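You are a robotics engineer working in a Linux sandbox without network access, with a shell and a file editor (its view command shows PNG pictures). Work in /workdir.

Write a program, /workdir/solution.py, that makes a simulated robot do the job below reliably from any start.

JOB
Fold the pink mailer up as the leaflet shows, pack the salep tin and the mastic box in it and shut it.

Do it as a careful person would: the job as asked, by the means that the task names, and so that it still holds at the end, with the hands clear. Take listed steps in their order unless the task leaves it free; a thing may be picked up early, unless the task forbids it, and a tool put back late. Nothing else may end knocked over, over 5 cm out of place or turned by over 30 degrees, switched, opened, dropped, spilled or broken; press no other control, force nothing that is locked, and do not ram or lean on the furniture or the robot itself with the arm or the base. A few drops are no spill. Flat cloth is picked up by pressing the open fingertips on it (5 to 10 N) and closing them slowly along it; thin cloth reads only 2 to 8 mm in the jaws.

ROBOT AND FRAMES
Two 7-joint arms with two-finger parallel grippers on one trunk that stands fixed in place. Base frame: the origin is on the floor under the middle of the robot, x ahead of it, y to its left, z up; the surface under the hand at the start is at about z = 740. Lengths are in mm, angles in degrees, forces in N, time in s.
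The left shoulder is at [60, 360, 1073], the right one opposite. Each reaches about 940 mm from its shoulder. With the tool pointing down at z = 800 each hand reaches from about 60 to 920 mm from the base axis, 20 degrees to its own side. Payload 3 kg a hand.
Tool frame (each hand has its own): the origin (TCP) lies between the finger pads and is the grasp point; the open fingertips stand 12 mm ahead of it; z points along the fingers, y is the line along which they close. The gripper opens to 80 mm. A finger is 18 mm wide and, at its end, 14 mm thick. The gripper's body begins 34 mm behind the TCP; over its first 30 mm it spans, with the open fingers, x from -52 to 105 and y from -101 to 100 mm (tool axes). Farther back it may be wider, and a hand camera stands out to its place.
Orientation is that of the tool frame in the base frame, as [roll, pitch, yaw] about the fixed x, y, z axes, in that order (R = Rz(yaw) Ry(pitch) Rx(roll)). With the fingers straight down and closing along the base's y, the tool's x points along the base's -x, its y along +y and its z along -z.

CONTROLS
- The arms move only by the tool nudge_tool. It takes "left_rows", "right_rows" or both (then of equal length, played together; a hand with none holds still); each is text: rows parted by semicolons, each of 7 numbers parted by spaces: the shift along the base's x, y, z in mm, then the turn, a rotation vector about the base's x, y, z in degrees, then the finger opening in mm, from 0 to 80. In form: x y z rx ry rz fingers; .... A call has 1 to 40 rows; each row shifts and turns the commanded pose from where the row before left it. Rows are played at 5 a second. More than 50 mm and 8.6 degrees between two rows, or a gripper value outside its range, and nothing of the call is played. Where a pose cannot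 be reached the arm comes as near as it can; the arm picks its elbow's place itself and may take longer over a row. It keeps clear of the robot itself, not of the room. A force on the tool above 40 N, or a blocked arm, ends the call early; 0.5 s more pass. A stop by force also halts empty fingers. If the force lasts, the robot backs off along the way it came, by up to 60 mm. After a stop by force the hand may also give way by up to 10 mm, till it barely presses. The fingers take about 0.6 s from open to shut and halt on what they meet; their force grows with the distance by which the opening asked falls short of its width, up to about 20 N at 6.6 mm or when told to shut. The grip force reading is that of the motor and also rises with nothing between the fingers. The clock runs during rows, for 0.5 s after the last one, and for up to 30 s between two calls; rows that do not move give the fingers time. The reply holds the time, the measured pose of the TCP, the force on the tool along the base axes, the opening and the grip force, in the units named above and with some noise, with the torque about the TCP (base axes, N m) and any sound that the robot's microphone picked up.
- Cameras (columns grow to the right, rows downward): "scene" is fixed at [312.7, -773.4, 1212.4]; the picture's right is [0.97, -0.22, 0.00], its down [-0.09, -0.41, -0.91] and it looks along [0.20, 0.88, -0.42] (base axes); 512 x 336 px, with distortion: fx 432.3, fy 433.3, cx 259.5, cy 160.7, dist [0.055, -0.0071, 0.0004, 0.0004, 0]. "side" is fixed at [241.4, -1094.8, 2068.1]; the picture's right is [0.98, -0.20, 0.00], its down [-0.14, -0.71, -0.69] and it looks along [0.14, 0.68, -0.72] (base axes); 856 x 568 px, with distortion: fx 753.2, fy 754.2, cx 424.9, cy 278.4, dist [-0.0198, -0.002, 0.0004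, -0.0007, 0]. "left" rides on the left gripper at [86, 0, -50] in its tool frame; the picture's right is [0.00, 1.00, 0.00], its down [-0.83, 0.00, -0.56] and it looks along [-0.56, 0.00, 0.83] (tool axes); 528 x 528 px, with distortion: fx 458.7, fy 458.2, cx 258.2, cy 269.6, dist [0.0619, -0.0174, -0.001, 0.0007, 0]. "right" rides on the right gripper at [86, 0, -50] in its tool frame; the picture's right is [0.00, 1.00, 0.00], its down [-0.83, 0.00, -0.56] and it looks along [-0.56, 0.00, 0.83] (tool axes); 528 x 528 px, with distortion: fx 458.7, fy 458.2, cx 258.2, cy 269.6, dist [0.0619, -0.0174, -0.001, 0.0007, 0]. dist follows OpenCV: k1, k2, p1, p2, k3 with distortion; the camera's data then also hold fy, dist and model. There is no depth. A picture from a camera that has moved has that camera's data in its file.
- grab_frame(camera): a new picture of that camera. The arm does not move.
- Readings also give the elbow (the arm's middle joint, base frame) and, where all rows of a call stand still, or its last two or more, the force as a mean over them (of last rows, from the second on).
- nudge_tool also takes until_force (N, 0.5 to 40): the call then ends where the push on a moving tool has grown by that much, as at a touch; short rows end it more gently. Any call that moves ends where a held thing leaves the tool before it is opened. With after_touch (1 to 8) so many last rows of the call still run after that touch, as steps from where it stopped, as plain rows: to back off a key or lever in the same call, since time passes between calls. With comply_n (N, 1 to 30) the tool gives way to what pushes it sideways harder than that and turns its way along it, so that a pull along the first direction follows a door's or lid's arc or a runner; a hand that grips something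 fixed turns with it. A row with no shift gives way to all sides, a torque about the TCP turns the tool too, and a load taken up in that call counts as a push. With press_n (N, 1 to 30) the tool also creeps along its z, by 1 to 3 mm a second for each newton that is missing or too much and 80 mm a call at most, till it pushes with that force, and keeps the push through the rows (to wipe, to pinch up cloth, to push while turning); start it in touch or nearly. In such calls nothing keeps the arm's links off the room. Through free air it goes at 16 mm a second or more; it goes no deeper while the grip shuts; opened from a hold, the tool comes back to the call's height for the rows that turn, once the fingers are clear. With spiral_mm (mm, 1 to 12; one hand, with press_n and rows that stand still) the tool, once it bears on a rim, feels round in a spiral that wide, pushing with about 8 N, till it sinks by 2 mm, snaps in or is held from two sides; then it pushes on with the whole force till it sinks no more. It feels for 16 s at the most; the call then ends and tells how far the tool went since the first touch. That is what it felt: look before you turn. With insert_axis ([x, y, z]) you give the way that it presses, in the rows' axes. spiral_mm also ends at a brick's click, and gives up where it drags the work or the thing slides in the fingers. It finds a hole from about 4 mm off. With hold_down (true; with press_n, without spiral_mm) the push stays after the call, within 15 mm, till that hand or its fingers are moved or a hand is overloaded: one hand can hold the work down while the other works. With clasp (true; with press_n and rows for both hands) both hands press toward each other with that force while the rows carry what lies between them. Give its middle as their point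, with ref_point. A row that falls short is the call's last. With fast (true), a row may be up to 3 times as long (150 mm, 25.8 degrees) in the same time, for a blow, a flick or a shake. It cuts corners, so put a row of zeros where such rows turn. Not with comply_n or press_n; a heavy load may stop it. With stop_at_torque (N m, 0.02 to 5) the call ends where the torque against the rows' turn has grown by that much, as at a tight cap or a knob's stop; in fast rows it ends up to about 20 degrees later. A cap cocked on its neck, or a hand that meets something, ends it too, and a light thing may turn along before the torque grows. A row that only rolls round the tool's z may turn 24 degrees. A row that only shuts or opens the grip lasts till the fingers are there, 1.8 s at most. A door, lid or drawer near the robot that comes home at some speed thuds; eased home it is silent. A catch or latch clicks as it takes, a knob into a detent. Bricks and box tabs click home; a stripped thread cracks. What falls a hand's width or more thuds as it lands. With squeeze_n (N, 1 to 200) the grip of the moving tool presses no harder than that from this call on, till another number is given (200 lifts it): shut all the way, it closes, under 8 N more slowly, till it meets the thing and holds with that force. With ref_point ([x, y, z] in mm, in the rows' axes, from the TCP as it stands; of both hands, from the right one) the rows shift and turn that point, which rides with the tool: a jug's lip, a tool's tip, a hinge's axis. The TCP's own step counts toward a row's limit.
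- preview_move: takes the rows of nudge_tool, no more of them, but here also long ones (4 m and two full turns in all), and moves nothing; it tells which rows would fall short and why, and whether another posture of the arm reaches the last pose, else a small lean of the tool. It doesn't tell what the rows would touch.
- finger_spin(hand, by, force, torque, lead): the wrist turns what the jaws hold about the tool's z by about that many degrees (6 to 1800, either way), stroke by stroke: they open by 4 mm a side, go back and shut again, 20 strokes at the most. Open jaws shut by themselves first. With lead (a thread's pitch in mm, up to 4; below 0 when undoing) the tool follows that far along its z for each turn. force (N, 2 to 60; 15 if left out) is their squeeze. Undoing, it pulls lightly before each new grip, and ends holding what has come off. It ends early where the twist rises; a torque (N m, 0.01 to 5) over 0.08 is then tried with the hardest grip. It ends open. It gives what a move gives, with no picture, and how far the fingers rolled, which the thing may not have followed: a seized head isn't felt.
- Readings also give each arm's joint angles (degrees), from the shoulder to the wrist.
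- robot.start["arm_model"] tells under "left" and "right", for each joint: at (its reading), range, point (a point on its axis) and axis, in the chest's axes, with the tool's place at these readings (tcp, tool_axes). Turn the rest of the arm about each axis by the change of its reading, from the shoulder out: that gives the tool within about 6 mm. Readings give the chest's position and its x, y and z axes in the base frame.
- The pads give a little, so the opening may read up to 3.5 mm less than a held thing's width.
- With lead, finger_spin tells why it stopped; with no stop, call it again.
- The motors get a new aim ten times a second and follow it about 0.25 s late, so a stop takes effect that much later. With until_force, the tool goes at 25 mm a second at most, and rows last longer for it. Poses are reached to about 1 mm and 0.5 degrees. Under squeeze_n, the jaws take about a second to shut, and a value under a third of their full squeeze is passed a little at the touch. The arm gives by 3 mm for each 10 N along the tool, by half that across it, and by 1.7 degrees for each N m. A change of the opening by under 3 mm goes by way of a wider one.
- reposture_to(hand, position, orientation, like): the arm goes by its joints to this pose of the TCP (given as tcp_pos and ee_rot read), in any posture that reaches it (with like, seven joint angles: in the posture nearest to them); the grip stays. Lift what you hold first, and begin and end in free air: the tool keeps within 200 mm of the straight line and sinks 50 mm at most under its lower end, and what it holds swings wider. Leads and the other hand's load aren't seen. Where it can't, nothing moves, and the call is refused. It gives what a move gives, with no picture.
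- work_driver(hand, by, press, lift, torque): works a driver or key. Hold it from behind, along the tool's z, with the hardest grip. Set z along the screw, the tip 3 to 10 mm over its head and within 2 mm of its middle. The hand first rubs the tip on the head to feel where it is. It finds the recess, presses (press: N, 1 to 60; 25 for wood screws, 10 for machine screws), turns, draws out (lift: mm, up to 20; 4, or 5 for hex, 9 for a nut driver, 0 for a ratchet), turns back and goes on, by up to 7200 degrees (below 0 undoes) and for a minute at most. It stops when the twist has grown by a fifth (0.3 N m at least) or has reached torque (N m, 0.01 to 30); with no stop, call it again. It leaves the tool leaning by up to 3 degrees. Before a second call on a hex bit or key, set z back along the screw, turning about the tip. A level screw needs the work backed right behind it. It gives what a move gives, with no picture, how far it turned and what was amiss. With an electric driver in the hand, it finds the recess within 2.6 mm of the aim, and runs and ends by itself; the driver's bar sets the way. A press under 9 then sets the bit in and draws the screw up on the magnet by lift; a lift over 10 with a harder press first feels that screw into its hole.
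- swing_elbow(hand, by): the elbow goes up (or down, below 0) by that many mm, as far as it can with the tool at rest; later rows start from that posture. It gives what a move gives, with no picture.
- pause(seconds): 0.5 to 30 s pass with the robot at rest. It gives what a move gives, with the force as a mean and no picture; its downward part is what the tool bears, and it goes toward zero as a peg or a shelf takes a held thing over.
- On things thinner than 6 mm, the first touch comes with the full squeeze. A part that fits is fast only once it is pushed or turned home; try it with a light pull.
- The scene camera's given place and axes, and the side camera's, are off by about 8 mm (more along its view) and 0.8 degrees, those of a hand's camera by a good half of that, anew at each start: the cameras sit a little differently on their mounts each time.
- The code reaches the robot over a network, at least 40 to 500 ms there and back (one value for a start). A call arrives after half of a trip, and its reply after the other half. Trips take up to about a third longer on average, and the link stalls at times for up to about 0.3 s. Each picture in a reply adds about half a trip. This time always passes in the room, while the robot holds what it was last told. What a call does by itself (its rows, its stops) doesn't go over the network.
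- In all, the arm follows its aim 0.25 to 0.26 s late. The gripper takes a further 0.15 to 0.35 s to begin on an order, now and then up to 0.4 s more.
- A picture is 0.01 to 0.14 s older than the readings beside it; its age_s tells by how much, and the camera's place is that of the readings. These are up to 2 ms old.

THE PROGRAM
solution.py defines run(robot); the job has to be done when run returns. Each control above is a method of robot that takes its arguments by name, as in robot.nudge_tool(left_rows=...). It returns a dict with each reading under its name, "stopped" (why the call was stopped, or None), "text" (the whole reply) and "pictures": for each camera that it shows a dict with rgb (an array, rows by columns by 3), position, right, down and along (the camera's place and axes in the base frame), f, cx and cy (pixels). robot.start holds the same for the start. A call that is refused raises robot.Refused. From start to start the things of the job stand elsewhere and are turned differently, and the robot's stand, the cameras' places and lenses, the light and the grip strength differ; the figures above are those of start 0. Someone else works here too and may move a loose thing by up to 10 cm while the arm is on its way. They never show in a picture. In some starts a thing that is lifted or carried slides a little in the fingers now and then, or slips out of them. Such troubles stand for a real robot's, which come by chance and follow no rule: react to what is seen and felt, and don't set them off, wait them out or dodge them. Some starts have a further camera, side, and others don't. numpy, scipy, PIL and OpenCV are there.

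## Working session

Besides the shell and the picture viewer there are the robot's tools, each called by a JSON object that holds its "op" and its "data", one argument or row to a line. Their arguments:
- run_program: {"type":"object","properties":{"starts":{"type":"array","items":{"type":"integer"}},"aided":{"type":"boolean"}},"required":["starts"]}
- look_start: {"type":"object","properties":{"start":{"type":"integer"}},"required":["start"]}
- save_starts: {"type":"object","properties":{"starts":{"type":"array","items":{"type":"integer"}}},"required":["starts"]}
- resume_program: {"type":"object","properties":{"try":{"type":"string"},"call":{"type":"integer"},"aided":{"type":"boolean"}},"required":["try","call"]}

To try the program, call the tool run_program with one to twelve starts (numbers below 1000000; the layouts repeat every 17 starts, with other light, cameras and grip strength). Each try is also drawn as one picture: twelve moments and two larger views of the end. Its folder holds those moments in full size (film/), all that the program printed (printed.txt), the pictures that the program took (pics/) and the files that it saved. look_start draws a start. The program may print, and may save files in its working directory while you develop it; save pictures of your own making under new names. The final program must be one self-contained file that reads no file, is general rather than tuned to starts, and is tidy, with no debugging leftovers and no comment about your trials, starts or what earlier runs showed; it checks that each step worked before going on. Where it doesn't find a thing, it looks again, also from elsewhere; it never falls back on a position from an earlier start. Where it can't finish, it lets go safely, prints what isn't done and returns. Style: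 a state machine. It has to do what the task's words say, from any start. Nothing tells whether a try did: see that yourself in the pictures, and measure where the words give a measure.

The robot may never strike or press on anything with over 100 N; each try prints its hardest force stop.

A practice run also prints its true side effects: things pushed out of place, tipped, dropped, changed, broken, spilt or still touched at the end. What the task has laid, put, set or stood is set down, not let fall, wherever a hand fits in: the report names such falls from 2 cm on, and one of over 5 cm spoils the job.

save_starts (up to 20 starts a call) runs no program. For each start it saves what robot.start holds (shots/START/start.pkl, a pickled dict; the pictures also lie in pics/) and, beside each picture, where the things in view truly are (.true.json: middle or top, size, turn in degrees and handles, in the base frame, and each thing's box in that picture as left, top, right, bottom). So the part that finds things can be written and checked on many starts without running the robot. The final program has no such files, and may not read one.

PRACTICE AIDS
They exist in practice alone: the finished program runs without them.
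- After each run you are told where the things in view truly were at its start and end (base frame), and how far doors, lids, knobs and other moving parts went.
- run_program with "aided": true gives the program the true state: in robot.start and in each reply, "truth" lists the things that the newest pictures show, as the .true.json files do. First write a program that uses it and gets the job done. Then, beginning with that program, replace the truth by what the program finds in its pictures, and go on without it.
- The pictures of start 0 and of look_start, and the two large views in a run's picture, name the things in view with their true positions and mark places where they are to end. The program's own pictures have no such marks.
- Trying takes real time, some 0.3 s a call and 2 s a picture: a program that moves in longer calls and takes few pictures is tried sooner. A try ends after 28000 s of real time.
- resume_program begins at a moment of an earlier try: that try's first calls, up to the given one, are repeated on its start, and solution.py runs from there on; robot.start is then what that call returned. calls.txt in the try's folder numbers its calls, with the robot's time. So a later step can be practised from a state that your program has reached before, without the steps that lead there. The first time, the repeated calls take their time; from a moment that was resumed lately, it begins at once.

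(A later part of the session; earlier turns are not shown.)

```bash
cd /workdir && cat dev/job.py dev/x1.py
```

```text
INNER, OUTER = (-9, 0, 12.4), (9, 0, 12.4)
HALF_Y, HALF_X, WALL, BACK, LID, TUCK, STRIP = 56.6, 88.3, 57.6, 57.8, 109.8, 51.3, 120.2
UP, IN, OUT = [0, 0, 0, 135, 0, 45, -90], [90, 70, -97, 132, 73, 84, -134], [-80, 30, 90, 135, -38, 52, -58]
KEY = {LEFT: 'l', RIGHT: 'r'}

class Failed(Exception): pass

def rim(crease, radius, angle, y=0, face=1.5):
    """A point of a flap's underside."""
    return (crease + radius*cos(angle) + face*sin(angle), y, 1.5 + radius*sin(angle) - face*cos(angle))

def between(a, b, k):
    return Frame(a.x+(b.x-a.x)*k, a.y+(b.y-a.y)*k, a.yaw+wrap(b.yaw-a.yaw)*k)

class Job:
    def __init__(s, robot, lead=None):
        s.spy = Spy(robot); s.H = Hands(s.spy); M = s.spy.frame(); s.held = {}
        s.cx = float(np.clip(M.x, 530, 600)); s.lead = lead or (RIGHT if cos(M.yaw) < 0 else LEFT)
    def locate(s):
        s.M = s.spy.frame(); s.G = Frame(s.M.x, s.M.y, s.M.yaw+90*s.lead)
    def rest(s, side): return Pose(vec(540, -330*side, TABLE+230), -90*side, grip=None)
    def go(s, ways, **kw):
        H = s.H
        for i in range(4):
            ways = H.move(ways, **kw)
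            if 'out of reach' in H.reply['text']: s.spy.log('SHORT')
            if not ways: return
            s.spy.log('STOPPED', H.reply['stopped'])
            text = H.reply['text']; side = LEFT if '(left hand)' in text else RIGHT
            if 'force on the tool passed' in text and side not in s.held: break
            for h, push in s.held.items():
                if h not in ways: s.bear(h, push)
        raise Failed('stopped')
    def dwell(s, seconds):
        while seconds > 0: s.spy.pause(seconds=min(30, seconds)); seconds -= 30
    def park(s):
        H = s.H
        for name in ('salep tin', 'mastic box'):
          for i in range(3):
            t = s.spy.tr[name]; x, y, _ = t['centre']; side = LEFT if y > 0 else RIGHT
            if np.hypot(x-s.cx, y) > 370: break
            az = min((t['yaw'], t['yaw']+180), key=lambda a: abs(wrap(a+90*side)))
            a = Pose(vec(x, y, TABLE+17), az, grip=80); b = Pose(vec(s.cx, -380*side, TABLE+17.5), 0 if abs(wrap(az)) < 90 else 180, grip=0)
            H.move({side: [a.up(150), a.up(30)], -side: [s.rest(-side)]}); H.move({side: [a]}, step=10)
            H.move({side: [a.opened(0)]}, wait=3)
            H.move({side: [a.opened(0).up(50), b.up(50), b.up(8), b]}, step=30, wait=1)
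            H.move({side: [b.opened(80)]}, wait=2); H.move({side: [b.opened(80).up(120)]})
    def bear(s, side, push, tries=9):
        H = s.H
        for i in range(tries):
            miss = push + H.read(side, 'force')
            if np.linalg.norm(miss) < 1.5+.05*np.linalg.norm(push) or s.spy.fake: return True
            d = miss*.35
            H.move({side: [H.aim[side].moved(d*min(1, 4/np.linalg.norm(d)))]}, step=1.5, wait=3)
        return False
    def hold(s, side, pose, force, sideways=vec(0, 0, 0)):
        s.held[side] = vec(0, 0, -force)+sideways
        s.go({side: [pose.up(17), pose.up(10), pose.up(6), pose.up(4), pose.up(2)]}, step=8, wait=3)
        return s.bear(side, s.held[side])
    def touch(s, side, pose):
        H = s.H
        s.go({side: [pose.up(13), pose.up(6), pose.up(3), pose.up(1), pose.up(-.5)]}, step=12, wait=3)
        for i in range(6):
            if H.read(side, 'force')[2] > 1.5 or s.spy.fake: break
            s.go({side: [H.aim[side].up(-1)]}, wait=3)
    def drag(s, step=3.0, force=5):
        H = s.H; goal = Frame(s.cx, 50*s.lead, 90+90*s.lead)
        for i in range(3):
            s.locate(); M = s.M
            if abs(wrap(goal.yaw-M.yaw)) < 10 and abs(goal.x-M.x) < 25 and abs(goal.y-M.y) < 40: return
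            spot = max(((x, y) for x in (-112, 112) for y in (-55, 55)), key=lambda p: min(F.along(*p)[1] for F in (M, goal)))
            def at(k, side):
                F = between(M, goal, k); d = -side*F.along(*spot)
                return Pose(F.point(0, 0, 15.4)+d, np.degrees(np.arctan2(d[1], d[0])), grip=0)
            s.go({h: [at(0, h).up(120)] for h in NAME}); H.sync()
            s.go({h: [at(0, h).up(15), at(0, h).up(6), at(0, h).up(2)] for h in NAME}, step=25, wait=2)
            H.press(NAME, force, rows=6)
            length = max(sum(np.linalg.norm(at(k+.1, h).p-at(k, h).p) for k in np.arange(0, 1.1, .1)) for h in NAME)
            ks = np.linspace(0, 1.12, int(length/step)+2)[1:]
            s.go({h: [replace(at(k, h), p=vec(*at(k, h).p[:2], H.aim[h].p[2])) for k in ks] for h in NAME}, press_n=force, insert_axis=DOWN)
            s.spy.expect(goal)
            s.go({h: [H.aim[h].up(4), H.aim[h].up(25), H.aim[h].up(110)] for h in NAME}); H.sync()
    def pry(s, side, P, radius, force, inward):
        """The finger stands on the table beside an edge: presses against it. Gives where it is and the spring's way."""
        H = s.H
        s.go({side: [H.aim[side].moved(inward*4.5)]}, step=2, wait=3)
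        s.bear(side, inward*force + vec(0, 0, -.5), 7)
        if -H.read(side, 'force') @ inward < force*.6 and not s.spy.fake: raise Failed('no edge')
        error = (H.measured(side).p - P(0, radius).p) @ inward; load = (H.aim[side].p - H.measured(side).p) @ inward
        s.spy.log('error %.1f load %.1f' % (error, load))
        return inward*(min(error, 0) + max(error-1, 0)), load
    def lift(s, side, crease, radius, back, force=8.5):
        H = s.H; G = s.G; inward = G.along(-side, 0, 0)
        P = lambda t, r: G.pose(side, rim(crease, r, t, 24), 90, 0, np.interp(t, (16, 52), (-1, 18)), grip=0, ref=(0, -14, 12.4))
        hold = G.pose(-side, (back-crease, 8, 0), 0, -27, grip=80, ref=OUTER); at = P(0, radius+5)
        s.go({side: [at.up(110)]}); s.go({-side: [hold.up(110)]}); H.sync()
        s.go({side: [at.up(25)], -side: [hold.up(25)]}, wait=1)
        s.touch(side, at); s.hold(-side, hold, 18, -3.5*inward)
        e, load = s.pry(side, P, radius, force, inward)
        s.go({side: [P(t, radius-load).moved(e) for t in np.arange(4, 41, 4)]+[P(t, radius-np.interp(t, (40, 60), (load, 10))).moved(e) for t in np.arange(44, 61, 4)]}, wait=1)
        s.go({side: [P(50, radius-6), P(40, radius+2), P(40, radius+22)]}, step=15)
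        s.go({-side: [hold.up(4), hold.up(30)]}, step=15); s.held.pop(-side)
    def crease(s, side, G, target):
        """Presses the wall under the fingertips down until it lies at the target angle."""
        H = s.H; inward = G.along(-side, 0, 0)
        for i in range(14):
            pose = H.measured(side); x, _, z = G.local(pose.p + pose.R.apply(INNER))
            u, w = side*x-HALF_Y, z-1.5; angle = np.degrees(np.arctan2(w, u) + 1.5/np.hypot(u, w)); force = H.read(side, 'force')
            s.spy.log('crease %.1f r %.1f' % (angle, np.hypot(u, w)))
            if angle > target-.7 or s.spy.fake: break
            down = np.clip(min(.8*(target-angle), .5*(17-force[2])), 0, 4)
            s.go({side: [H.aim[side].moved(vec(0, 0, -down) + inward*.4*(.3*force[2]+1+force @ inward))]}, step=2.5, wait=7)
        s.go({side: [H.aim[side].up(max(0, force[2]-8)*.4)]}, wait=25)
        pose = H.measured(side); x, _, z = G.local(pose.p + pose.R.apply(INNER)); u, w = side*x-HALF_Y, z-1.5
        s.spy.log('creased %.1f' % np.degrees(np.arctan2(w, u) + 1.5/np.hypot(u, w)))
    def over(s, side, crease, radius, back, start, end, target=None):
        H = s.H; G = s.G; inward = G.along(-side, 0, 0)
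        P = lambda t, r, lean=-25: G.pose(side, rim(crease, r, t), 0, lean, grip=30, ref=INNER)
        hold = G.pose(-side, (back-crease, 0, 0), 0, -25, grip=70, ref=OUTER); a = P(start, radius-8).moved(-20*inward)
        s.go({side: [a.up(40).moved(-15*inward)], -side: [hold.up(25)]})
        s.go({side: [a]}, wait=1); s.hold(-side, hold, 16, -2*inward)
        s.go({side: [P(t, radius-10) for t in np.linspace(start, end, 20)]}, step=8, wait=2)
        if target: s.crease(side, G, target)
        s.go({side: [P(t, radius-10, -20) for t in np.linspace(end, end/2-5, 5)[1:]]+[P(end/2-5, radius-10, -20).moved(vec(0, 0, 50)-20*inward)]}, step=18)
        s.go({-side: [hold.up(4), hold.up(30), hold.up(100)]}); s.held.pop(-side)
    def front(s):
        for i in range(4):
            s.locate(); s.lift(-s.lead, HALF_Y, WALL, 88, 8.5+i); s.spy.expect(F=25)
            if s.spy.angle('F') > 17: break
            s.go({-s.lead: [s.H.aim[-s.lead].up(60)]})
        else: raise Failed('front')
        s.locate(); s.over(-s.lead, HALF_Y, WALL, 125, 24, 136, s.P[0]); s.spy.expect(F=88, lfe=-10, rfe=-10)
    def back(s):
        H = s.H; t = s.lead; cr = HALF_Y+BACK+LID
        for i in range(4):
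            s.locate(); s.lift(t, cr, TUCK, 88, 8.5+i); s.spy.expect(T=25)
            if s.spy.angle('T') > 17: break
            s.go({t: [s.H.aim[t].up(60)]})
        else: raise Failed('tuck')
        s.locate(); s.over(t, cr, TUCK, 95, 21, 120); s.spy.expect(T=62)
        s.go({-t: [s.rest(-t)]})
        s.locate(); M = s.M
        def grip(M, b, tau, g=0):
            p = vec(HALF_Y, 1.5) + (BACK+LID)*vec(cos(b), sin(b)) + (TUCK-3.6)*vec(cos(tau), sin(tau))
            return Frame(M.x, M.y, M.yaw+90*t).pose(t, (p[0], 28, p[1]), 90, 0, 90-tau, grip=g, flip=True)
        a = grip(M, 0, 66, 40)
        s.go({t: [a.moved(a.R.apply([0, 0, -45]))]}); s.go({t: [a]}, step=15, wait=1); s.go({t: [a.opened(0)]}, wait=3)
        if H.opening(t) < 1.5 and not s.spy.fake: raise Failed('tuck')
        goal = Frame(float(np.clip(s.cx-80, 490, 520)), -60*t, 270)
        s.go({t: [grip(between(M, goal, k), 0, 66+26*min(1, 3*k)).up(5) for k in np.linspace(0, 1, 18)]+[grip(goal, 0, 92)]}, step=25, wait=1); s.spy.expect(goal, T=92)
        s.M = goal; s.hold_strip(-t)
        tau = lambda b: np.interp(b, (0, 80, 142), (92, 92, 120))
        s.go({t: [grip(goal, b, tau(b)) for b in np.linspace(0, 142, 26)[1:]]}, step=20, wait=1); s.spy.expect(B=138, T=-25)
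        s.dwell(6)
        s.go({t: [grip(goal, b, tau(b)-10) for b in np.linspace(142, 80, 8)[1:]]}, step=25, wait=1); s.spy.expect(B=77, T=0, LID=2)
        s.go({t: [H.aim[t].opened(50)]}, wait=2)
        s.go({t: [H.aim[t].up(40), H.aim[t].up(40).moved(vec(0, -200*t, 0))]})
    def crease_back(s):
        H = s.H; t = s.lead; s.locate(); G = s.G
        P = lambda a, y=34: G.pose(t, rim(HALF_Y, 47, a, y), 0, np.interp(a, (60, 115), (-31, -8)), grip=30, ref=INNER)
        a = P(35).moved(G.along(t*30, 0, 0)); aside = G.along(0, -250, 0)
        s.go({t: [a.moved(aside).up(170), a.moved(aside).up(20), a]})
        for a0, a1 in ((35, 70), (70, 100), (100, 120), (120, 138)):
            s.go({t: [P(a) for a in np.linspace(a0, a1, 5)]}, step=10, wait=2); s.spy.expect(B=max(a1, 60+a1/2))
        s.crease(t, G, s.P[1]); s.spy.expect(B=150)
        s.go({t: [P(a) for a in np.linspace(138, 35, 12)]+[a]}, step=15); s.spy.expect(B=88, lbe=-10, rbe=-10)
        s.go({t: [a.moved(aside).up(20), a.moved(aside).up(80)]})
    def hold_strip(s, side):
        strip = s.M.pose(side, (188, 0, 0), 0, -20, grip=70, ref=OUTER)
        s.go({side: [strip.up(100), strip.up(25)]}, wait=1); s.hold(side, strip, 16)
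    def check(s, k, lo, hi=200):
        if not s.spy.fake and not lo <= s.spy.angle(k) <= hi: raise Failed('%s = %.0f' % (k, s.spy.angle(k)))
    def back_ear(s, side, right=False, end=146):
        H = s.H; s.locate(); M = s.M; k = 'lr'[side > 0]
        def back(a):
            g = np.interp(a, (40, 90), (78, 36)); r = np.interp(a, (60, 100), (35, 43))
            return M.pose(side, (85+r*cos(a)+1.5*sin(a), 57.5-r*sin(a)+1.5*cos(a), 35), -min(a, 90), -27, 0, grip=g, ref=(-9, -g/2, 12.4))
        a = back(-22).moved(M.along(0, 2, 0)); out = M.along(side*cos(22), sin(22))
        s.go({side: [a.moved(70*out).up(60), a.moved(45*out), a]}, step=30)
        s.go({side: [back(t) for t in np.linspace(-22, end, 22)[1:]]}, wait=1); s.spy.expect(**{k+'be': end})
        s.dwell(5)
        s.go({side: [back(t) for t in np.linspace(end, 72, 8)[1:]]}); s.spy.expect(**{k+'be': 85})
        if right:
            a = M.pose(side, (87, 22, 44), -88, -20, grip=30); b = M.pose(side, (86, 14, 37), -88, -22, grip=0)
            s.go({side: [a]}); s.go({side: [a.opened(0)]}, wait=5, squeeze_n=3)
            s.go({side: [b]}, step=3, wait=2); s.go({side: [b.opened(36)]}, wait=2, squeeze_n=200)
        s.go({side: [H.aim[side].up(45)]}); s.check(k+'be', 75)
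    def front_ear(s, side, right=False, end=150):
        H = s.H; s.locate(); M = s.M; k = 'lr'[side > 0]
        def front(a, r=38):
            return M.pose(side, (85+r*cos(a)+1.5*sin(a), -57.5+r*sin(a)-1.5*cos(a)+np.interp(a, (88, 105), (0, 2)), 30), -90, -10, -20, grip=0, ref=(np.interp(a, (88, 105), (-9, 9)), 14, 12.4))
        a = front(-25).moved(M.along(0, -10, 0))
        s.go({side: [a.up(50), a]}, step=30)
        for t0, t1 in ((-25, 65), (65, end)):
            s.go({side: [front(t) for t in np.linspace(t0, t1, 11)[1:]]}, wait=1); s.spy.expect(**{k+'fe': t1})
        s.dwell(5)
        s.go({side: [front(t) for t in np.linspace(end, 68, 9)[1:]]}); s.spy.expect(**{k+'fe': 85})
        if right:
            push = lambda x, y: M.pose(side, (x, y, 45), -90, -15, grip=0, ref=INNER)
            s.go({side: [push(115, -55), push(110, -80), push(65, -78)]}, step=25)
            s.go({side: [push(65, -56.5)]}, step=5, wait=3); s.go({side: [push(65, -75)]}, step=8)
        s.go({side: [H.aim[side].up(45)]}); s.check(k+'fe', 75)
    def hold_wall(s, side, force=14):
        s.locate(); top = s.M.pose(side, (89.3, -30, 60.6), -29, -33.5, -17.5, grip=0, ref=(-3, 0, 12.4))
        s.go({side: [top.up(50).moved(s.M.along(side*40, 0)), top.up(25)]}, wait=1); s.hold(side, top, force, s.M.along(-side*2, 0))
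    def leave(s, side):
        a = s.H.aim[side]; s.go({side: [a.up(12), a.up(35).moved(vec(0, -30*side, 0)), a.up(70).moved(vec(0, -130*side, 0))]}); s.held.pop(side, None)
    def reset(s, side, like=UP):
        H = s.H; rest = s.rest(side); a = H.aim[side]
        s.go({side: [replace(a, p=vec(a.p[0], (a.p[1]+rest.p[1])/2, max(a.p[2], TABLE+150))), rest]})
        q = H.read(side, 'joint angles'); s.spy.log('posture', fm(q))
        if np.abs(q-like)[1:5:3].max() > 10:
            H.reply = s.spy.reposture_to(hand=NAME[side], position=list(rest.p), orientation=list(rest.R.as_euler('xyz', degrees=True)), like=like)
            s.spy.log('posture', fm(H.read(side, 'joint angles')))
    def lid_y(s, z):
        b = s.spy.angle('B'); return HALF_Y + BACK*cos(b) + (z-59.3)*cos(b+s.spy.angle('LID'))
    def wing(s, side, end=156):
        H = s.H; s.locate(); M = s.M; k = 'lr'[side > 0]; y0 = s.lid_y(105)
        def push(a, g=36):
            r = np.interp(a, (70, 100), (37, 31)); edge = np.interp(a, (70, 100), (14, 0))
            return M.pose(side, (77+r*cos(a)+1.5*sin(a), y0-r*sin(a)+1.5*cos(a), np.interp(a, (50, 100), (102, 112))), 0, -66, grip=g, ref=(-9, g/2+edge, 12.4))
        a = push(-14); out = M.along(side*45, 0)
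        s.go({side: [a.moved(out*2).up(60), a.moved(out), a]}, step=35)
        for a0, a1 in ((-14, 45), (45, 90), (90, 125)):
            s.go({side: [push(t) for t in np.linspace(a0, a1, 8)[1:]]}, step=8, wait=1); s.spy.expect(**{k+'w': a1})
        g = 3+30*sin(end); pinch = M.pose(side, (77+30*cos(end), y0+1.5-g/2, 112), 0, -66, grip=36, ref=(-9, 0, 12.4))
        s.go({side: [pinch]}, step=5, wait=1); s.go({side: [pinch.opened(g)]}, wait=28); s.spy.expect(**{k+'w': end})
        s.go({side: [pinch.opened(36)]}, wait=2)
        s.go({side: [push(t) for t in (125, 110, 95, 80)]+[push(80).moved(out)]}, step=12); s.spy.expect(**{k+'w': 90})
    def tuck(s, side):
        H = s.H; s.locate(); M = s.M; y0 = s.lid_y(59.3); lid = s.spy.angle('B')+s.spy.angle('LID')
        def grip(lid, tau, g=0):
            p = vec(y0, 59.3) + LID*vec(cos(lid), sin(lid)) + (TUCK-8)*vec(cos(tau), sin(tau))
            return M.pose(side, (0, *p), 0, 0, tau-90, grip=g)
        a = grip(lid, lid+s.spy.angle('T'), 50)
        s.go({side: [a.up(45).moved(M.along(side*150, 0)), a.up(45)]}); s.go({side: [a]}, step=15, wait=1); s.go({side: [a.opened(0)]}, wait=3)
        for k0, k1 in ((0, .5), (.5, .75), (.75, 1)):
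            s.go({side: [grip(lid+(40-lid)*k, 90+58*k) for k in np.linspace(k0, k1, 6)[1:]]}, step=15, wait=1); s.spy.expect(LID=-48*k1, T=108*k1)
        s.dwell(5)
        s.go({side: [grip(40+28*k, 148-28*k) for k in np.linspace(0, 1, 6)[1:]]}, step=15, wait=1); s.spy.expect(LID=-20, T=50)
        s.go({side: [H.aim[side].opened(50)]}, wait=2); a = H.aim[side]
        s.go({side: [a.moved(a.R.apply([0, 0, -45])), replace(a, tilt=0).up(70).moved(M.along(side*150, -20))]})
    def side(s, side):
        H = s.H; s.locate(); M = s.M; k = 'lr'[side > 0]; R = 120.2; inward = M.along(-side, 0, 0)
        P = lambda at, tilt, lean=0, g=0, depth=0: M.pose(side, at, -90, lean, tilt, grip=g, ref=(0, g/2+14, 12.4-depth))
        a = P(rim(HALF_X, R+5, 0), 1)
        s.go({side: [a.up(60), a.up(25)]}, wait=1)
        s.touch(side, a); e, load = s.pry(side, lambda t, r: P(rim(HALF_X, r, t), 1), R, 5, inward)
        for t0, t1 in ((0, 20), (20, 42)):
            s.go({side: [P(rim(HALF_X, R-load-t/20, t), np.interp(t, (6, 25), (1, -15))).moved(e) for t in np.linspace(t0, t1, 8)[1:]]}, wait=1)
        s.spy.expect(**{k+'o': 8})
        arc = lambda t, r: P(rim(HALF_X, r, t), np.interp(t, (6, 30), (-4, -25)), np.interp(t, (30, 60), (0, -12)), 0, 9).moved(e)
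        s.go({side: [P(rim(HALF_X, R+12, 42), -15), arc(20, R+14), arc(6, R+10)]}, step=15, wait=2)
        for t0, t1 in ((6, 20), (20, 40), (40, 65)):
            s.go({side: [arc(t, R-4) for t in np.linspace(t0, t1, 7)]}, step=8, wait=1); s.spy.expect(**{k+'o': t1})
        s.go({side: [P(rim(HALF_X, R-16, t), -15, -12, 40) for t in np.linspace(70, 92, 6)]}, step=8, wait=1); s.spy.expect(**{k+'o': 90})
        def over(f, rho, g, tilt=-12, corner=14):
            top = vec(HALF_X, 59.6) + 6.7*vec(-sin(f/2), cos(f/2)); p = top + rho*vec(-sin(f), cos(f)) + 1.5*vec(cos(f), sin(f))
            return M.pose(side, (p[0], 0, p[1]), -90, -12, tilt, grip=g, ref=(0, g/2+corner, 12.4))
        for f0, f1 in ((0, 45), (45, 80)):
            s.go({side: [over(f, 42, 66) for f in np.linspace(f0, f1, 6)[1:]]}, step=8, wait=1); s.spy.expect(**{k+'t': f1/2, k+'i': f1/2})
        for f0, f1 in ((80, 110), (110, 140), (140, 160)):
            if f0 == 110: s.leave(-side)
            s.go({side: [over(f, np.interp(f, (80, 120), (38, 43)), np.interp(f, (90, 115, 140, 160), (66, 54, 42, 28)), np.interp(f, (110, 155), (-12, 0)), 0) for f in np.linspace(f0, f1, 6)[1:]]}, step=8, wait=1); s.spy.expect(**{k+'t': f1/2, k+'i': f1/2})
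        def pinch(z, g, tilt=0):
            return M.pose(side, (85 - np.interp(g, (12, 30), (0, 7)), 0, z), -90, -12, tilt, grip=g)
        s.go({side: [pinch(35, 30, 8), pinch(33, 28, 16)]}, wait=2); s.spy.expect(**{k+'t': 90, k+'i': 70})
        for i in range(3):
            H.move({side: [pinch(32, 0, 16)]}, wait=6, squeeze_n=200); s.spy.expect(**{k+'t': 90, k+'i': 90})
            H.move({side: [pinch(35, 0, 0)]}, turn=4, wait=4)
            if H.opening(side) < 11: break
            H.move({side: [pinch(35, 0)]}, wait=4, squeeze_n=5); H.move({side: [pinch(32, 0, 16)]}, turn=4, wait=1)
        H.move({side: [pinch(35, 0)]}, wait=4, squeeze_n=6)
        for z in (33, 30, 27, 24, 21):
            H.move({side: [pinch(z, 0)]}, wait=4)
            if H.read(side, 'force')[2] > 22: break
        H.move({side: [H.aim[side].opened(70)]}, wait=3, squeeze_n=200)
        s.go({side: [pinch(50, 0).opened(70), pinch(110, 0).opened(70)]}); s.check(k+'o', 85)
    def pack(s, name, width, x, shove=0):
        H = s.H; t = s.spy.tr[name]; cx, cy, _ = t['centre']; side = LEFT if cy > 0 else RIGHT
        az = min((t['yaw'], t['yaw']+180), key=lambda a: abs(wrap(a+150*side)))
        a = Pose(vec(cx, cy, TABLE+19), az, grip=80)
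        s.go({side: [a.up(150), a.up(30)]}); s.go({side: [a]}, step=10); s.go({side: [a.opened(0)]}, wait=4)
        s.locate(); M = s.M; P = lambda x, y, z, g=0: M.pose(side, (x, y, z), -90, grip=g)
        s.go({side: [a.opened(0).up(80), P(220, -30, 100), P(x, -25, 100), P(x, 2, 85), P(x, 3, 50)]}, step=30, wait=1)
        z = 30 if shove else 34.5
        s.go({side: [P(x, 3, z)]}, step=6, wait=2); s.go({side: [P(x, 3, z, width+6)]}, wait=4)
        s.go({side: [P(x, 3, 48, width+6)]}, step=8)
        if shove:
            s.go({side: [P(x-width/2-18, 3, 48, 0), P(x-width/2-18, 3, 29.5, 0)]}, step=10, wait=2)
            s.go({side: [P(x-width/2-14+shove, 3, 29.5, 0), P(x-width/2-18+shove, 3, 29.5, 0)]}, step=4, wait=2)
        s.go({side: [P(0, 0, 60), P(0, -30, 100), P(220, -30, 130)]})
        t = s.spy.tr[name]; s.locate(); s.spy.log(name, fm(s.M.local(np.array(t['centre']))), t['yaw']-s.M.yaw, t.get('tilt'))
    def shut(s, side):
        H = s.H; s.locate(); M = s.M; y0 = s.lid_y(59.3); B = s.spy.angle('B'); a0 = B+s.spy.angle('LID')
        def spot(a, p): return vec(y0, 59.3) + (LID-p)*vec(cos(a), sin(a)) + 1.5*vec(sin(a), -cos(a))
        def push(a, p, tilt, g=80): return M.pose(side, (0, *spot(a, p)), 0, 0, tilt, grip=g, ref=(0, -g/2, 12.4))
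        def cradle(a, T, p=30, q=25):
            d = spot(a, p) - spot(a, 0) + 1.5*vec(sin(a), -cos(a)) - q*vec(cos(a+T), sin(a+T)) - 1.5*vec(sin(a+T), -cos(a+T))
            return push(a, p, np.degrees(np.arctan2(d[1], d[0])), np.linalg.norm(d))
        first = push(a0-7, 15, -28)
        s.go({side: [first.up(70).moved(M.along(side*120, -40)), first.up(60).moved(M.along(0, 5)), first]}, step=25, wait=1)
        for k0, k1 in ((a0-7, 90), (90, 105), (105, 120), (120, 135)):
            s.go({side: [push(a, np.interp(a, (70, 130), (15, 30)), np.interp(a, (70, 135), (-28, -24))) for a in np.linspace(k0, k1, 6)[1:]]}, step=8, wait=1); s.spy.expect(LID=k1-B)
        for k0, k1 in ((0, .01), (.01, .5), (.5, 1)):
            s.go({side: [cradle(135+10*k, 45+63*k) for k in np.linspace(k0, k1, 6)[1:]]}, step=6, wait=2); s.spy.expect(LID=135+10*k1-B, T=45+63*k1)
        s.go({side: [cradle(a, 108-(a-145)*.4) for a in np.linspace(145, 160, 6)[1:]]}, step=6, wait=2); s.spy.expect(LID=160-B, T=102)
        s.go({side: [push(160, 30, 0, 50), push(160, 30, -15, 56)]}, step=6, wait=2)
        for a in (166, 172, 176, 180, 182, 184, 186):
            s.go({side: [push(a, 30, -15, 56)]}, step=4, wait=3); s.spy.expect(LID=min(a, 180)-B, T=90)
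            if H.read(side, 'force')[2] > 9: break
        s.dwell(10)
        s.go({side: [H.aim[side].up(8), H.aim[side].up(25)]}, step=3, wait=3); s.go({side: [H.aim[side].up(60)]})
def run(robot):
    J = Job(robot); H = J.H; J.P = (148, 149) if J.lead == RIGHT else (149.5, 150)
    try:
        J.park(); J.drag(); J.front(); J.back(); J.crease_back(); t = J.lead; J.reset(t, IN); J.back_ear(t); J.front_ear(t)
        J.reset(t); J.locate(); J.hold_strip(t); J.leave(-t); J.reset(-t, IN)
        J.back_ear(-t, True); J.front_ear(-t, True); J.side(-t)
        J.reset(-t); J.hold_wall(-t); J.leave(t); J.reset(t, IN); J.side(t)
        J.reset(t); J.hold_wall(-t); J.wing(t); J.leave(-t); J.reset(-t); J.reset(t); J.hold_wall(t); J.wing(-t); J.reset(-t, OUT); J.tuck(-t); J.reset(-t)
        J.leave(t); J.reset(t)
        J.pack('salep tin', 56, 17, 19); J.reset(LEFT); J.pack('mastic box', 50, 21); J.reset(RIGHT)
        J.hold_wall(-t); J.shut(t); J.reset(t); J.leave(-t); J.reset(-t); J.dwell(20)
        J.spy.grab_frame(camera='scene'); J.spy.grab_frame(camera=NAME[t])
    except Failed as e: J.spy.log('FAILED', e)
```

```bash
cd /workdir && cat dev/vis.py dev/model.py; cat m.py; cat shots/0/pics/000_scene.true.json | head -c 3500
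```

```text
import numpy as np, json, cv2
from PIL import Image
def load(path):
    c=json.load(open(path+'.json')); c['rgb']=np.array(Image.open(path+'.png').convert('RGB')); return c
def project(c,P):
    P=np.asarray(P,float)-np.array(c['position'])
    z=P@np.array(c['along']); x=P@np.array(c['right'])/z; y=P@np.array(c['down'])/z
    k1,k2,p1,p2,k3=c.get('dist',[0]*5); r2=x*x+y*y; d=1+k1*r2+k2*r2*r2+k3*r2**3
    xd=x*d+2*p1*x*y+p2*(r2+2*x*x); yd=y*d+p1*(r2+2*y*y)+2*p2*x*y
    return np.stack([c['f']*xd+c['cx'],c.get('fy',c['f'])*yd+c['cy']],-1)
def rectify(c,o,yaw,xr,yr,s,z):
    xs=np.arange(xr[0],xr[1],1/s); ys=np.arange(yr[1],yr[0],-1/s)
    X,Y=np.meshgrid(xs,ys); a=np.radians(yaw)
    P=np.stack([o[0]+X*np.cos(a)-Y*np.sin(a),o[1]+X*np.sin(a)+Y*np.cos(a),np.full_like(X,z)],-1)
    uv=project(c,P).astype(np.float32)
    return cv2.remap(c['rgb'],uv[...,0],uv[...,1],cv2.INTER_CUBIC)
"""Offline model: arm kinematics, hand shape, mailer panels, clearances, drawing."""
import numpy as np, pickle, cv2
from scipy.spatial.transform import Rotation as Rot
AM = pickle.load(open('/workdir/shots/0/start.pkl','rb'))['arm_model']
def rodr(a, t):
    K = np.array([[0,-a[2],a[1]],[a[2],0,-a[0]],[-a[1],a[0],0]]); return np.eye(3)+np.sin(t)*K+(1-np.cos(t))*K@K
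class Arm:
    def __init__(s, h):
        m = AM[h]; s.at = np.radians(m['at']); s.rng = np.radians(m['range']); s.P = np.array(m['point'])+[0,0,1073]
        s.ax = np.array(m['axis']); s.ax /= np.linalg.norm(s.ax,axis=1)[:,None]
        s.tcp = np.array(m['tcp'])+[0,0,1073]; s.R0 = np.array(m['tool_axes']).T
        s.nom = np.radians([0,0,0,125,0,55,0.]); s.h = h
    def fk(s, q):
        R = np.eye(3); t = np.zeros(3); P = []; X = []
        for i in range(7):
            P.append(R@s.P[i]+t); X.append(R@s.ax[i])
            Ri = rodr(s.ax[i], q[i]-s.at[i]); t = t+R@(s.P[i]-Ri@s.P[i]); R = R@Ri
        return R@s.tcp+t, R@s.R0, np.array(P), np.array(X)
    def ik(s, p, R, q=None, it=60):
        q = s.at.copy() if q is None else q.copy()
        for k in range(it):
            p0, R0, P, X = s.fk(q)
            e = np.r_[(p-p0)/300, Rot.from_matrix(R@R0.T).as_rotvec()]
            J = np.vstack([np.cross(X, p0-P).T/300, X.T]); n = np.linalg.norm(e)
            if n > 0.3: e *= 0.3/n
            Ji = J.T@np.linalg.inv(J@J.T+1e-4*np.eye(6))
            pull = (s.nom-q)*np.array([.2,0,1,0,.15,0,0])*(0.25 if k < it-8 else 0)
            dq = Ji@e+(np.eye(7)-Ji@J)@pull
            q = np.clip(q+dq, s.rng[:,0], s.rng[:,1])
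            if n < 1e-4 and np.abs(dq).max() < 3e-3: break
        p0, R0, P, X = s.fk(q)
        return q, np.linalg.norm(p-p0), np.degrees(Rot.from_matrix(R@R0.T).magnitude())
def _step(s, q, p, R, it=4):
    for k in range(it):
        p0,R0,Pj,X = s.fk(q); e = np.r_[(p-p0)/300, Rot.from_matrix(R@R0.T).as_rotvec()]
        if np.abs(e).max() < 2e-4: break
        J = np.vstack([np.cross(X,p0-Pj).T/300, X.T])
        dq = J.T@np.linalg.solve(J@J.T+1e-5*np.eye(6), e); qn = q+dq
        out = (qn < s.rng[:,0]) | (qn > s.rng[:,1])
        if out.any():
            J = J*~out; dq = J.T@np.linalg.solve(J@J.T+1e-4*np.eye(6), e)
        q = np.clip(q+dq*min(1, .3/max(1e-9, np.abs(dq).max())), s.rng[:,0], s.rng[:,1])
    return q
def _near(s, like, p, R):
    q = like.copy()
    for k in range(80):
        p0,R0,Pj,X = s.fk(q); e = np.r_[(p-p0)/300, Rot.from_matrix(R@R0.T).as_rotvec()]; e *= min(1, .3/max(1e-9, np.linalg.norm(e)))
        J = np.vstack([np.cross(X,p0-Pj).T/300, X.T]); Ji = J.T@np.linalg.inv(J@J.T+1e-4*np.eye(6))
        q = np.clip(q+Ji@e+(np.eye(7)-Ji@J)@(like-q)*(.3 if k < 70 else 0), s.rng[:,0], s.rng[:,1])
    return q
Arm.step = _step; Arm.near = _near
ARMS = {h: Arm(h) for h in ('left','right')}
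def boxes(g):
    B = [('slab',(0,0,-67),(20,102,33)), ('block',(-42,0,-62.5),(12,20,18.5)), ('cam',(90,0,-64),(16,14,16)), ('stick',(50,0,-85),(30,5,14)), ('bump',(0,-45,-128),(22,50,22))]
    for s in (1,-1):
        B += [('tip',(0,s*(g/2+7),2.7),(9,7,9.7)), ('shank',(0,s*(g/2+13),-14),(10,7,7)), ('shank',(0,s*(g/2+17),-27),(10.5,10,7))]
    return B
def box_pts(c, h, d=6):
    ax = [np.linspace(-h[i],h[i],max(2,int(2*h[i]/d)+1)) for i in range(3)]
    G = np.stack(np.meshgrid(*ax,indexing='ij'),-1).reshape(-1,3)
    return G[(np.abs(np.abs(G)-h)<1e-6).any(1)]+c
def box_sdf(P, c, h):
    d = np.abs(P-c)-h; return np.linalg.norm(np.maximum(d,0),axis=1)+np.minimum(d.max(1),0)
def seg_sdf(P, a, b, r):
    t = np.clip((P-a)@(b-a)/max((b-a)@(b-a),1e-9),0,1); return np.linalg.norm(P-a-t[:,None]*(b-a),axis=1)-r
class Hand:
    def __init__(s, h, p, R, g, q=None, exact=False):
        s.h, s.p, s.R, s.g = h, np.array(p,float), R.as_matrix(), g
        s.q, s.ep, s.er = (q, 0, 0) if exact else ARMS[h].ik(s.p, s.R, q); p0,R0,P,X = ARMS[h].fk(s.q)
        s.ep = np.linalg.norm(p0-s.p); s.er = np.degrees(Rot.from_matrix(s.R@R0.T).magnitude()); s.elbow = P[3]
        T = lambda v: s.R@np.array(v,float)+s.p
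        f = X[4]*np.sign(X[4]@(P[5]-P[3])); W = P[4]+f*(f@(P[5]-P[4])); a = X[5]*(1 if h == 'right' else -1)
        s.caps = [('l7',T([0,0,-145]),T([0,0,-250]),45), ('l6',W-a*5,W+a*25,46), ('l6',W,T([0,0,-207]),44), ('hub',W+a*75,W+a*85,48), ('fore',W+a*88,W+a*75-f*190,34), ('fore',W+a*20-f*230,W-f*370,56), ('upper',P[0],P[3],65)]
        s.B = boxes(g)
    def sdf(s, P):
        L = (P-s.p)@s.R
        D = [box_sdf(L,np.array(c),np.array(h)) for n,c,h in s.B]+[seg_sdf(P,a,b,r) for n,a,b,r in s.caps]
        D = np.array(D); i,j = np.unravel_index(D.argmin(),D.shape); return D[i,j], ([b[0] for b in s.B]+[c[0] for c in s.caps])[i], j
    def part_dist(s, P):
        L = (P-s.p)@s.R; out = {}
        for n,c,h in s.B: out[n] = min(out.get(n,1e9), box_sdf(L,np.array(c),np.array(h)).min())
        for n,a,b,r in s.caps: out[n] = min(out.get(n,1e9), seg_sdf(P,a,b,r).min())
        return out
    def lowest(s, edge=0):
        T = lambda P: np.minimum(box_sdf(P,np.array([edge+500,0,700]),np.array([500,900,40])), box_sdf(P,np.array([0,0,700]),np.array([165,900,40]))).min()
        out = [(T(box_pts(np.array(c),np.array(h),8)@s.R.T+s.p),n) for n,c,h in s.B if n not in ('tip','shank')]+[(T(np.linspace(a,b,8))-r,n) for n,a,b,r in s.caps]
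        return min(out)
def hand_gap(a, b):
    for u in (a,b): u.caps = [(n,p,q,r-(16 if n == 'hub' and r == 48 else 0)) for n,p,q,r in u.caps]
    best = (1e9,)
    for u,v in ((a,b),(b,a)):
        for n,c,h in u.B:
            d,m,_ = v.sdf(box_pts(np.array(c),np.array(h),10)@u.R.T+u.p); best = min(best,(d,u.h[0]+'.'+n,v.h[0]+'.'+m))
        for n,p,q,r in u.caps:
            d,m,_ = v.sdf(np.linspace(p,q,20)); best = min(best,(d-r,u.h[0]+'.'+n,v.h[0]+'.'+m))
    return best
# panels: name -> (parent, hinge point, hinge axis, polygon) in the flat blank's frame
def panels():
    P = {'base': (None,None,None,[(-88.3,-56.6),(88.3,-56.6),(88.3,56.6),(-88.3,56.6)]),
         'F': ('base',(0,-56.6),(-1,0),[(-85,-56.6),(85,-56.6),(85,-114.2),(-85,-114.2)]),
         'B': ('base',(0,56.6),(1,0),[(-85,56.6),(85,56.6),(85,114.4),(-85,114.4)]),
         'LID': ('B',(0,114.4),(1,0),[(-77,114.4),(77,114.4),(77,224.2),(-77,224.2)]),
         'T': ('LID',(0,224.2),(1,0),[(-72.3,224.2),(72.3,224.2),(72.3,254),(66,269),(50,275.5),(-50,275.5),(-66,269),(-72.3,254)])}
    for k,s in (('l',-1),('r',1)):
        m = lambda pts,t=1: [(s*x,t*y) for x,y in pts]
        ear = [(85,58.7),(134,58.7),(137,62),(137,96),(113,110),(85,112)]
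        P[k+'fe'] = ('F',(s*85,0),(0,-s),m(ear,-1)); P[k+'be'] = ('B',(s*85,0),(0,-s),m(ear))
        P[k+'o'] = ('base',(s*88.3,0),(0,-s),m([(88.3,-57.5),(146.4,-57.5),(146.4,57.5),(88.3,57.5)]))
        P[k+'t'] = (k+'o',(s*146.4,0),(0,-s),m([(146.4,-53.5),(153.1,-53.3),(153.1,53.3),(146.4,53.5)]))
        P[k+'i'] = (k+'t',(s*153.1,0),(0,-s),m([(153.1,-53.3),(208.5,-50.3),(208.5,50.3),(153.1,53.3)]))
        P[k+'w'] = ('LID',(s*77,0),(0,-s),m([(77,117.5),(92,122),(110,139),(125.8,164),(125.8,201),(77,217)]))
    return P
PAN = panels()
def fold(ang):
    T = {}
    for n,(par,pt,ax,poly) in PAN.items():
        if par is None: T[n] = (np.eye(3),np.array([0,0,1.5])); continue
        R,t = T[par]; Ri = rodr(np.array([*ax,0.]),np.radians(ang.get(n,0))); c = np.array([*pt,0.])
        T[n] = (R@Ri, t+R@(c-Ri@c))
    return T
_PTS = {}
for n,v in PAN.items():
    poly = np.array(v[3],np.float32); lo,hi = poly.min(0),poly.max(0)
    g = [(x,y) for x in np.arange(lo[0],hi[0],5) for y in np.arange(lo[1],hi[1],5) if cv2.pointPolygonTest(poly,(float(x),float(y)),False)>=0]
    for a,b in zip(poly,np.roll(poly,-1,0)): g += list(np.linspace(a,b,int(np.linalg.norm(a-b)/3)+2))
    _PTS[n] = np.c_[np.array(g),np.zeros(len(g))]
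class Scene:
    def __init__(s, o=(520,0,740), yaw=-90, edge=0):
        s.edge = edge
        s.o = np.array(o,float); s.Q = Rot.from_euler('z',yaw,degrees=True); s.q = {'left':None,'right':None}
    def check(s, ang, hands, tag='', lim=12, draw=None):
        T = fold(ang); H = {}
        for h,(p,R,g) in hands.items():
            H[h] = Hand(h, s.o+s.Q.apply(np.array(p,float)), s.Q*R, g, s.q[h]); s.q[h] = H[h].q
        out = tag
        if len(H) == 2: d = hand_gap(H['left'],H['right']); out += ' gap %.0f %s/%s' % d
        for h,a in H.items():
            out += ' | %s' % h[0]
            mg = np.degrees(np.minimum(a.q-ARMS[h].rng[:,0],ARMS[h].rng[:,1]-a.q))
            if a.ep > 1 or a.er > .5: out += ' UNREACH %.0f %.0f' % (a.ep,a.er)
            if mg.min() < 15: out += ' j%d@%.0f' % (mg.argmin()+1, np.degrees(a.q[mg.argmin()]))
            lo = a.lowest(s.edge)
            if lo[0] < lim: out += ' table:%s %.0f' % (lo[1],lo[0])
            for n,(R,t) in T.items():
                for part,d in a.part_dist(s.o+s.Q.apply(_PTS[n]@R.T+t)).items():
                    if d-1.5 < (lim if part not in ('tip','shank') else 3): out += ' %s-%s %.0f' % (part,n,d-1.5)
        print(out); s.last = (T,H)
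        if draw is not None: draw.append(s.draw(tag))
        return H
    def draw(s, tag='', views=((1,0,0,0,0,1),(0,1,0,0,0,1),(1,0,0,0,1,0)), sc=0.8):
        T,H = s.last; ims = []
        for v in views:
            im = np.full((340,440,3),255,np.uint8); M = np.array(v,float).reshape(2,3); c0 = np.array([220,320 if v[5] else 200])
            px = lambda P: np.round(c0+(np.atleast_2d(P)@M.T)*[sc,-sc]).astype(np.int32)
            L = lambda P: s.Q.inv().apply(P-s.o)
            if v[5]: cv2.line(im,(0,320),(440,320),(150,150,150))
            for h,a in H.items():
                col = (0,120,255) if h=='left' else (0,150,0)
                for n,c,hh in a.B: cv2.polylines(im,[cv2.convexHull(px(L(box_pts(np.array(c),np.array(hh),500)@a.R.T+a.p)))],True,col)
                for n,p,q,r in a.caps[:4]:
                    u = np.linspace(0,6.28,20); C = np.c_[np.cos(u),np.sin(u)]*r*sc
                    cv2.polylines(im,[cv2.convexHull(np.vstack([px(L(p))+C,px(L(q))+C]).astype(np.int32))],True,tuple(int(x*.4+150) for x in col))
            for n,(R,t) in T.items(): cv2.polylines(im,[px(np.c_[np.array(PAN[n][3]),np.zeros(len(PAN[n][3]))]@R.T+t)],True,(220,0,80))
            cv2.putText(im,tag,(4,14),0,.45,(0,0,0)); ims.append(im)
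        return np.hstack(ims)
import sys,glob
from PIL import Image
# montage: m.py rundir [cols] [size] [first] [last]
d=sys.argv[1]; cols=int(sys.argv[2]) if len(sys.argv)>2 else 3; sz=int(sys.argv[3]) if len(sys.argv)>3 else 500
fs=[f for f in sorted(glob.glob(glob.glob('runs/'+d+'*')[0]+'/pics/*.png')) if not f.split('/')[-1].startswith('000_')]
a=int(sys.argv[4]) if len(sys.argv)>4 else 0; b=int(sys.argv[5]) if len(sys.argv)>5 else len(fs)
fs=fs[a:b]; print([f.split('/')[-1] for f in fs])
ims=[Image.open(f).convert('RGB') for f in fs]
ims=[i.resize((sz,int(sz*i.size[1]/i.size[0])),Image.LANCZOS) for i in ims]
h=max(i.size[1] for i in ims)
W=Image.new('RGB',(sz*cols,h*((len(ims)+cols-1)//cols)))
for k,i in enumerate(ims): W.paste(i,((k%cols)*sz,(k//cols)*h))
W.save('pics/m.png')
{"time_s": 0.0, "things": [{"name": "pink mailer", "centre": [422.0, 156.0, 741.0], "size": [176.0, 113.0, 3.0], "yaw": -135.0, "tilt": 0, "foot_top_z": [740.0, 743.0], "box": [173, 156, 255, 196]}, {"name": "salep tin", "centre": [363.0, 364.0, 748.0], "size": [95.0, 56.0, 17.0], "yaw": -112.0, "tilt": 0, "foot_top_z": [740.0, 757.0], "box": [170, 133, 200, 151]}, {"name": "pink mailer inside", "top": [425.0, 153.0, 743.0], "size": [132.0, 86.0], "yaw": -135.0}, {"name": "mastic box", "centre": [492.0, -273.0, 748.0], "size": [80.0, 50.0, 17.0], "yaw": 178.0, "tilt": 0, "foot_top_z": [740.0, 757.0], "box": [270, 270, 329, 307]}, {"name": "pink mailer left front ear", "centre": [440.0, 293.0, 741.0], "handles": [[457.0, 304.0, 741.0]], "moves": "turns", "axis": [0.7, -0.71, 0.0], "pivot": [421.0, 277.0, 741.0], "now": -0.0, "shut_open": [90.0, 0.0], "box": [203, 147, 228, 156]}, {"name": "pink mailer left wall top", "centre": [528.0, 261.0, 741.0], "moves": "turns", "axis": [0.7, -0.71, 0.0],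 "pivot": [526.0, 259.0, 741.0], "now": 0.0, "shut_open": [90.0, 0.0], "box": [233, 149, 269, 158]}, {"name": "pink mailer left inner wall", "centre": [551.0, 284.0, 741.0], "handles": [[565.0, 298.0, 741.0]], "moves": "turns", "axis": [0.7, -0.71, 0.0], "pivot": [530.0, 264.0, 741.0], "now": 0.0, "shut_open": [90.0, 0.0], "box": [235, 142, 278, 157]}, {"name": "pink mailer left outer wall", "centre": [505.0, 239.0, 741.0], "moves": "turns", "axis": [0.7, -0.71, 0.0], "pivot": [484.0, 218.0, 741.0], "now": -0.0, "shut_open": [90.0, 0.0], "box": [220, 149, 269, 167]}, {"name": "pink mailer front wall", "centre": [362.0, 216.0, 741.0], "moves": "turns", "axis": [0.71, 0.7, 0.0], "pivot": [382.0, 196.0, 741.0], "now": 0.0, "shut_open": [90.0, 0.0], "box": [156, 152, 219, 183]}, {"name": "pink mailer left back ear", "centre": [559.0, 173.0, 741.0], "handles": [[570.0, 190.0, 741.0]], "moves": "turns", "axis": [0.7, -0.71, 0.0], "pivot": [543.0, 154.0, 741.0], "now": 0.0, "shut_open": [90.0, 0.0], "box": [257, 160, 280, 173]}, {"name": "pink mailer tuck flap", "centre": [598.0, -21.0, 741.0], "handles": [[610.0, -34.0, 741.0]], "moves": "turns", "axis": [-0.71, -0.7, 0.0], "pivot": [580.0, -3.0, 741.0], "now": -0.0, "shut_open": [90.0, 0.0], "box": [283, 186, 332, 221]}, {"name": "pink mailer right lid wing", "centre": [472.0, -34.0, 741.0], "handles": [[466.0, -57.0, 741.0]], "moves": "turns", "axis": [-0.7, 0.71, 0.0], "pivot": [485.0, -18.0, 741.0], "now": 0.0, "shut_open": [90.0, 0.0], "box": [236, 201, 278, 224]}, {"name": "pink mailer back wall", "centre": [482.0, 95.0, 741.0], "moves": "turns", "axis": [-0.71, -0.7, 0.0], "pivot": [462.0, 116.0, 741.0], "now": -0.0, "shut_open": [90.0, 0.0], "box": [213, 167, 276, 203]}, {"name": "pink mailer lid", "centre": [541.0, 36.0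, 741.0], "moves": "turns", "axis": [-0.71, -0.7, 0.0], "pivot": [503.0, 75.0, 741.0], "now": -0.0, "shut_open": [90.0, 0.0], "box": [237, 173, 315, 217]}, {"name": "pink mailer right front ear", "centre": [285.0, 138.0, 741.0], "handles": [[273.0, 121.0, 741.0]], "moves": "turns", "axis": [-0.7, 0.71, 0.0], "pivot": [301.0, 157.0, 741.0], "now": -0.0, "shut_open": [90.0, 0.0], "box": [145, 177, 173, 192]}, {"name": "pink mailer right outer wall", "centre": [338.0, 73.0, 741.0], "moves": "turns", "axis": [-0.7, 0.71, 0.0], "pivot": [359.0, 94.0, 741.0], "now": -0.0, "shut_open": [90.0, 0.0], "box": [154, 183, 212, 209]}]}
```

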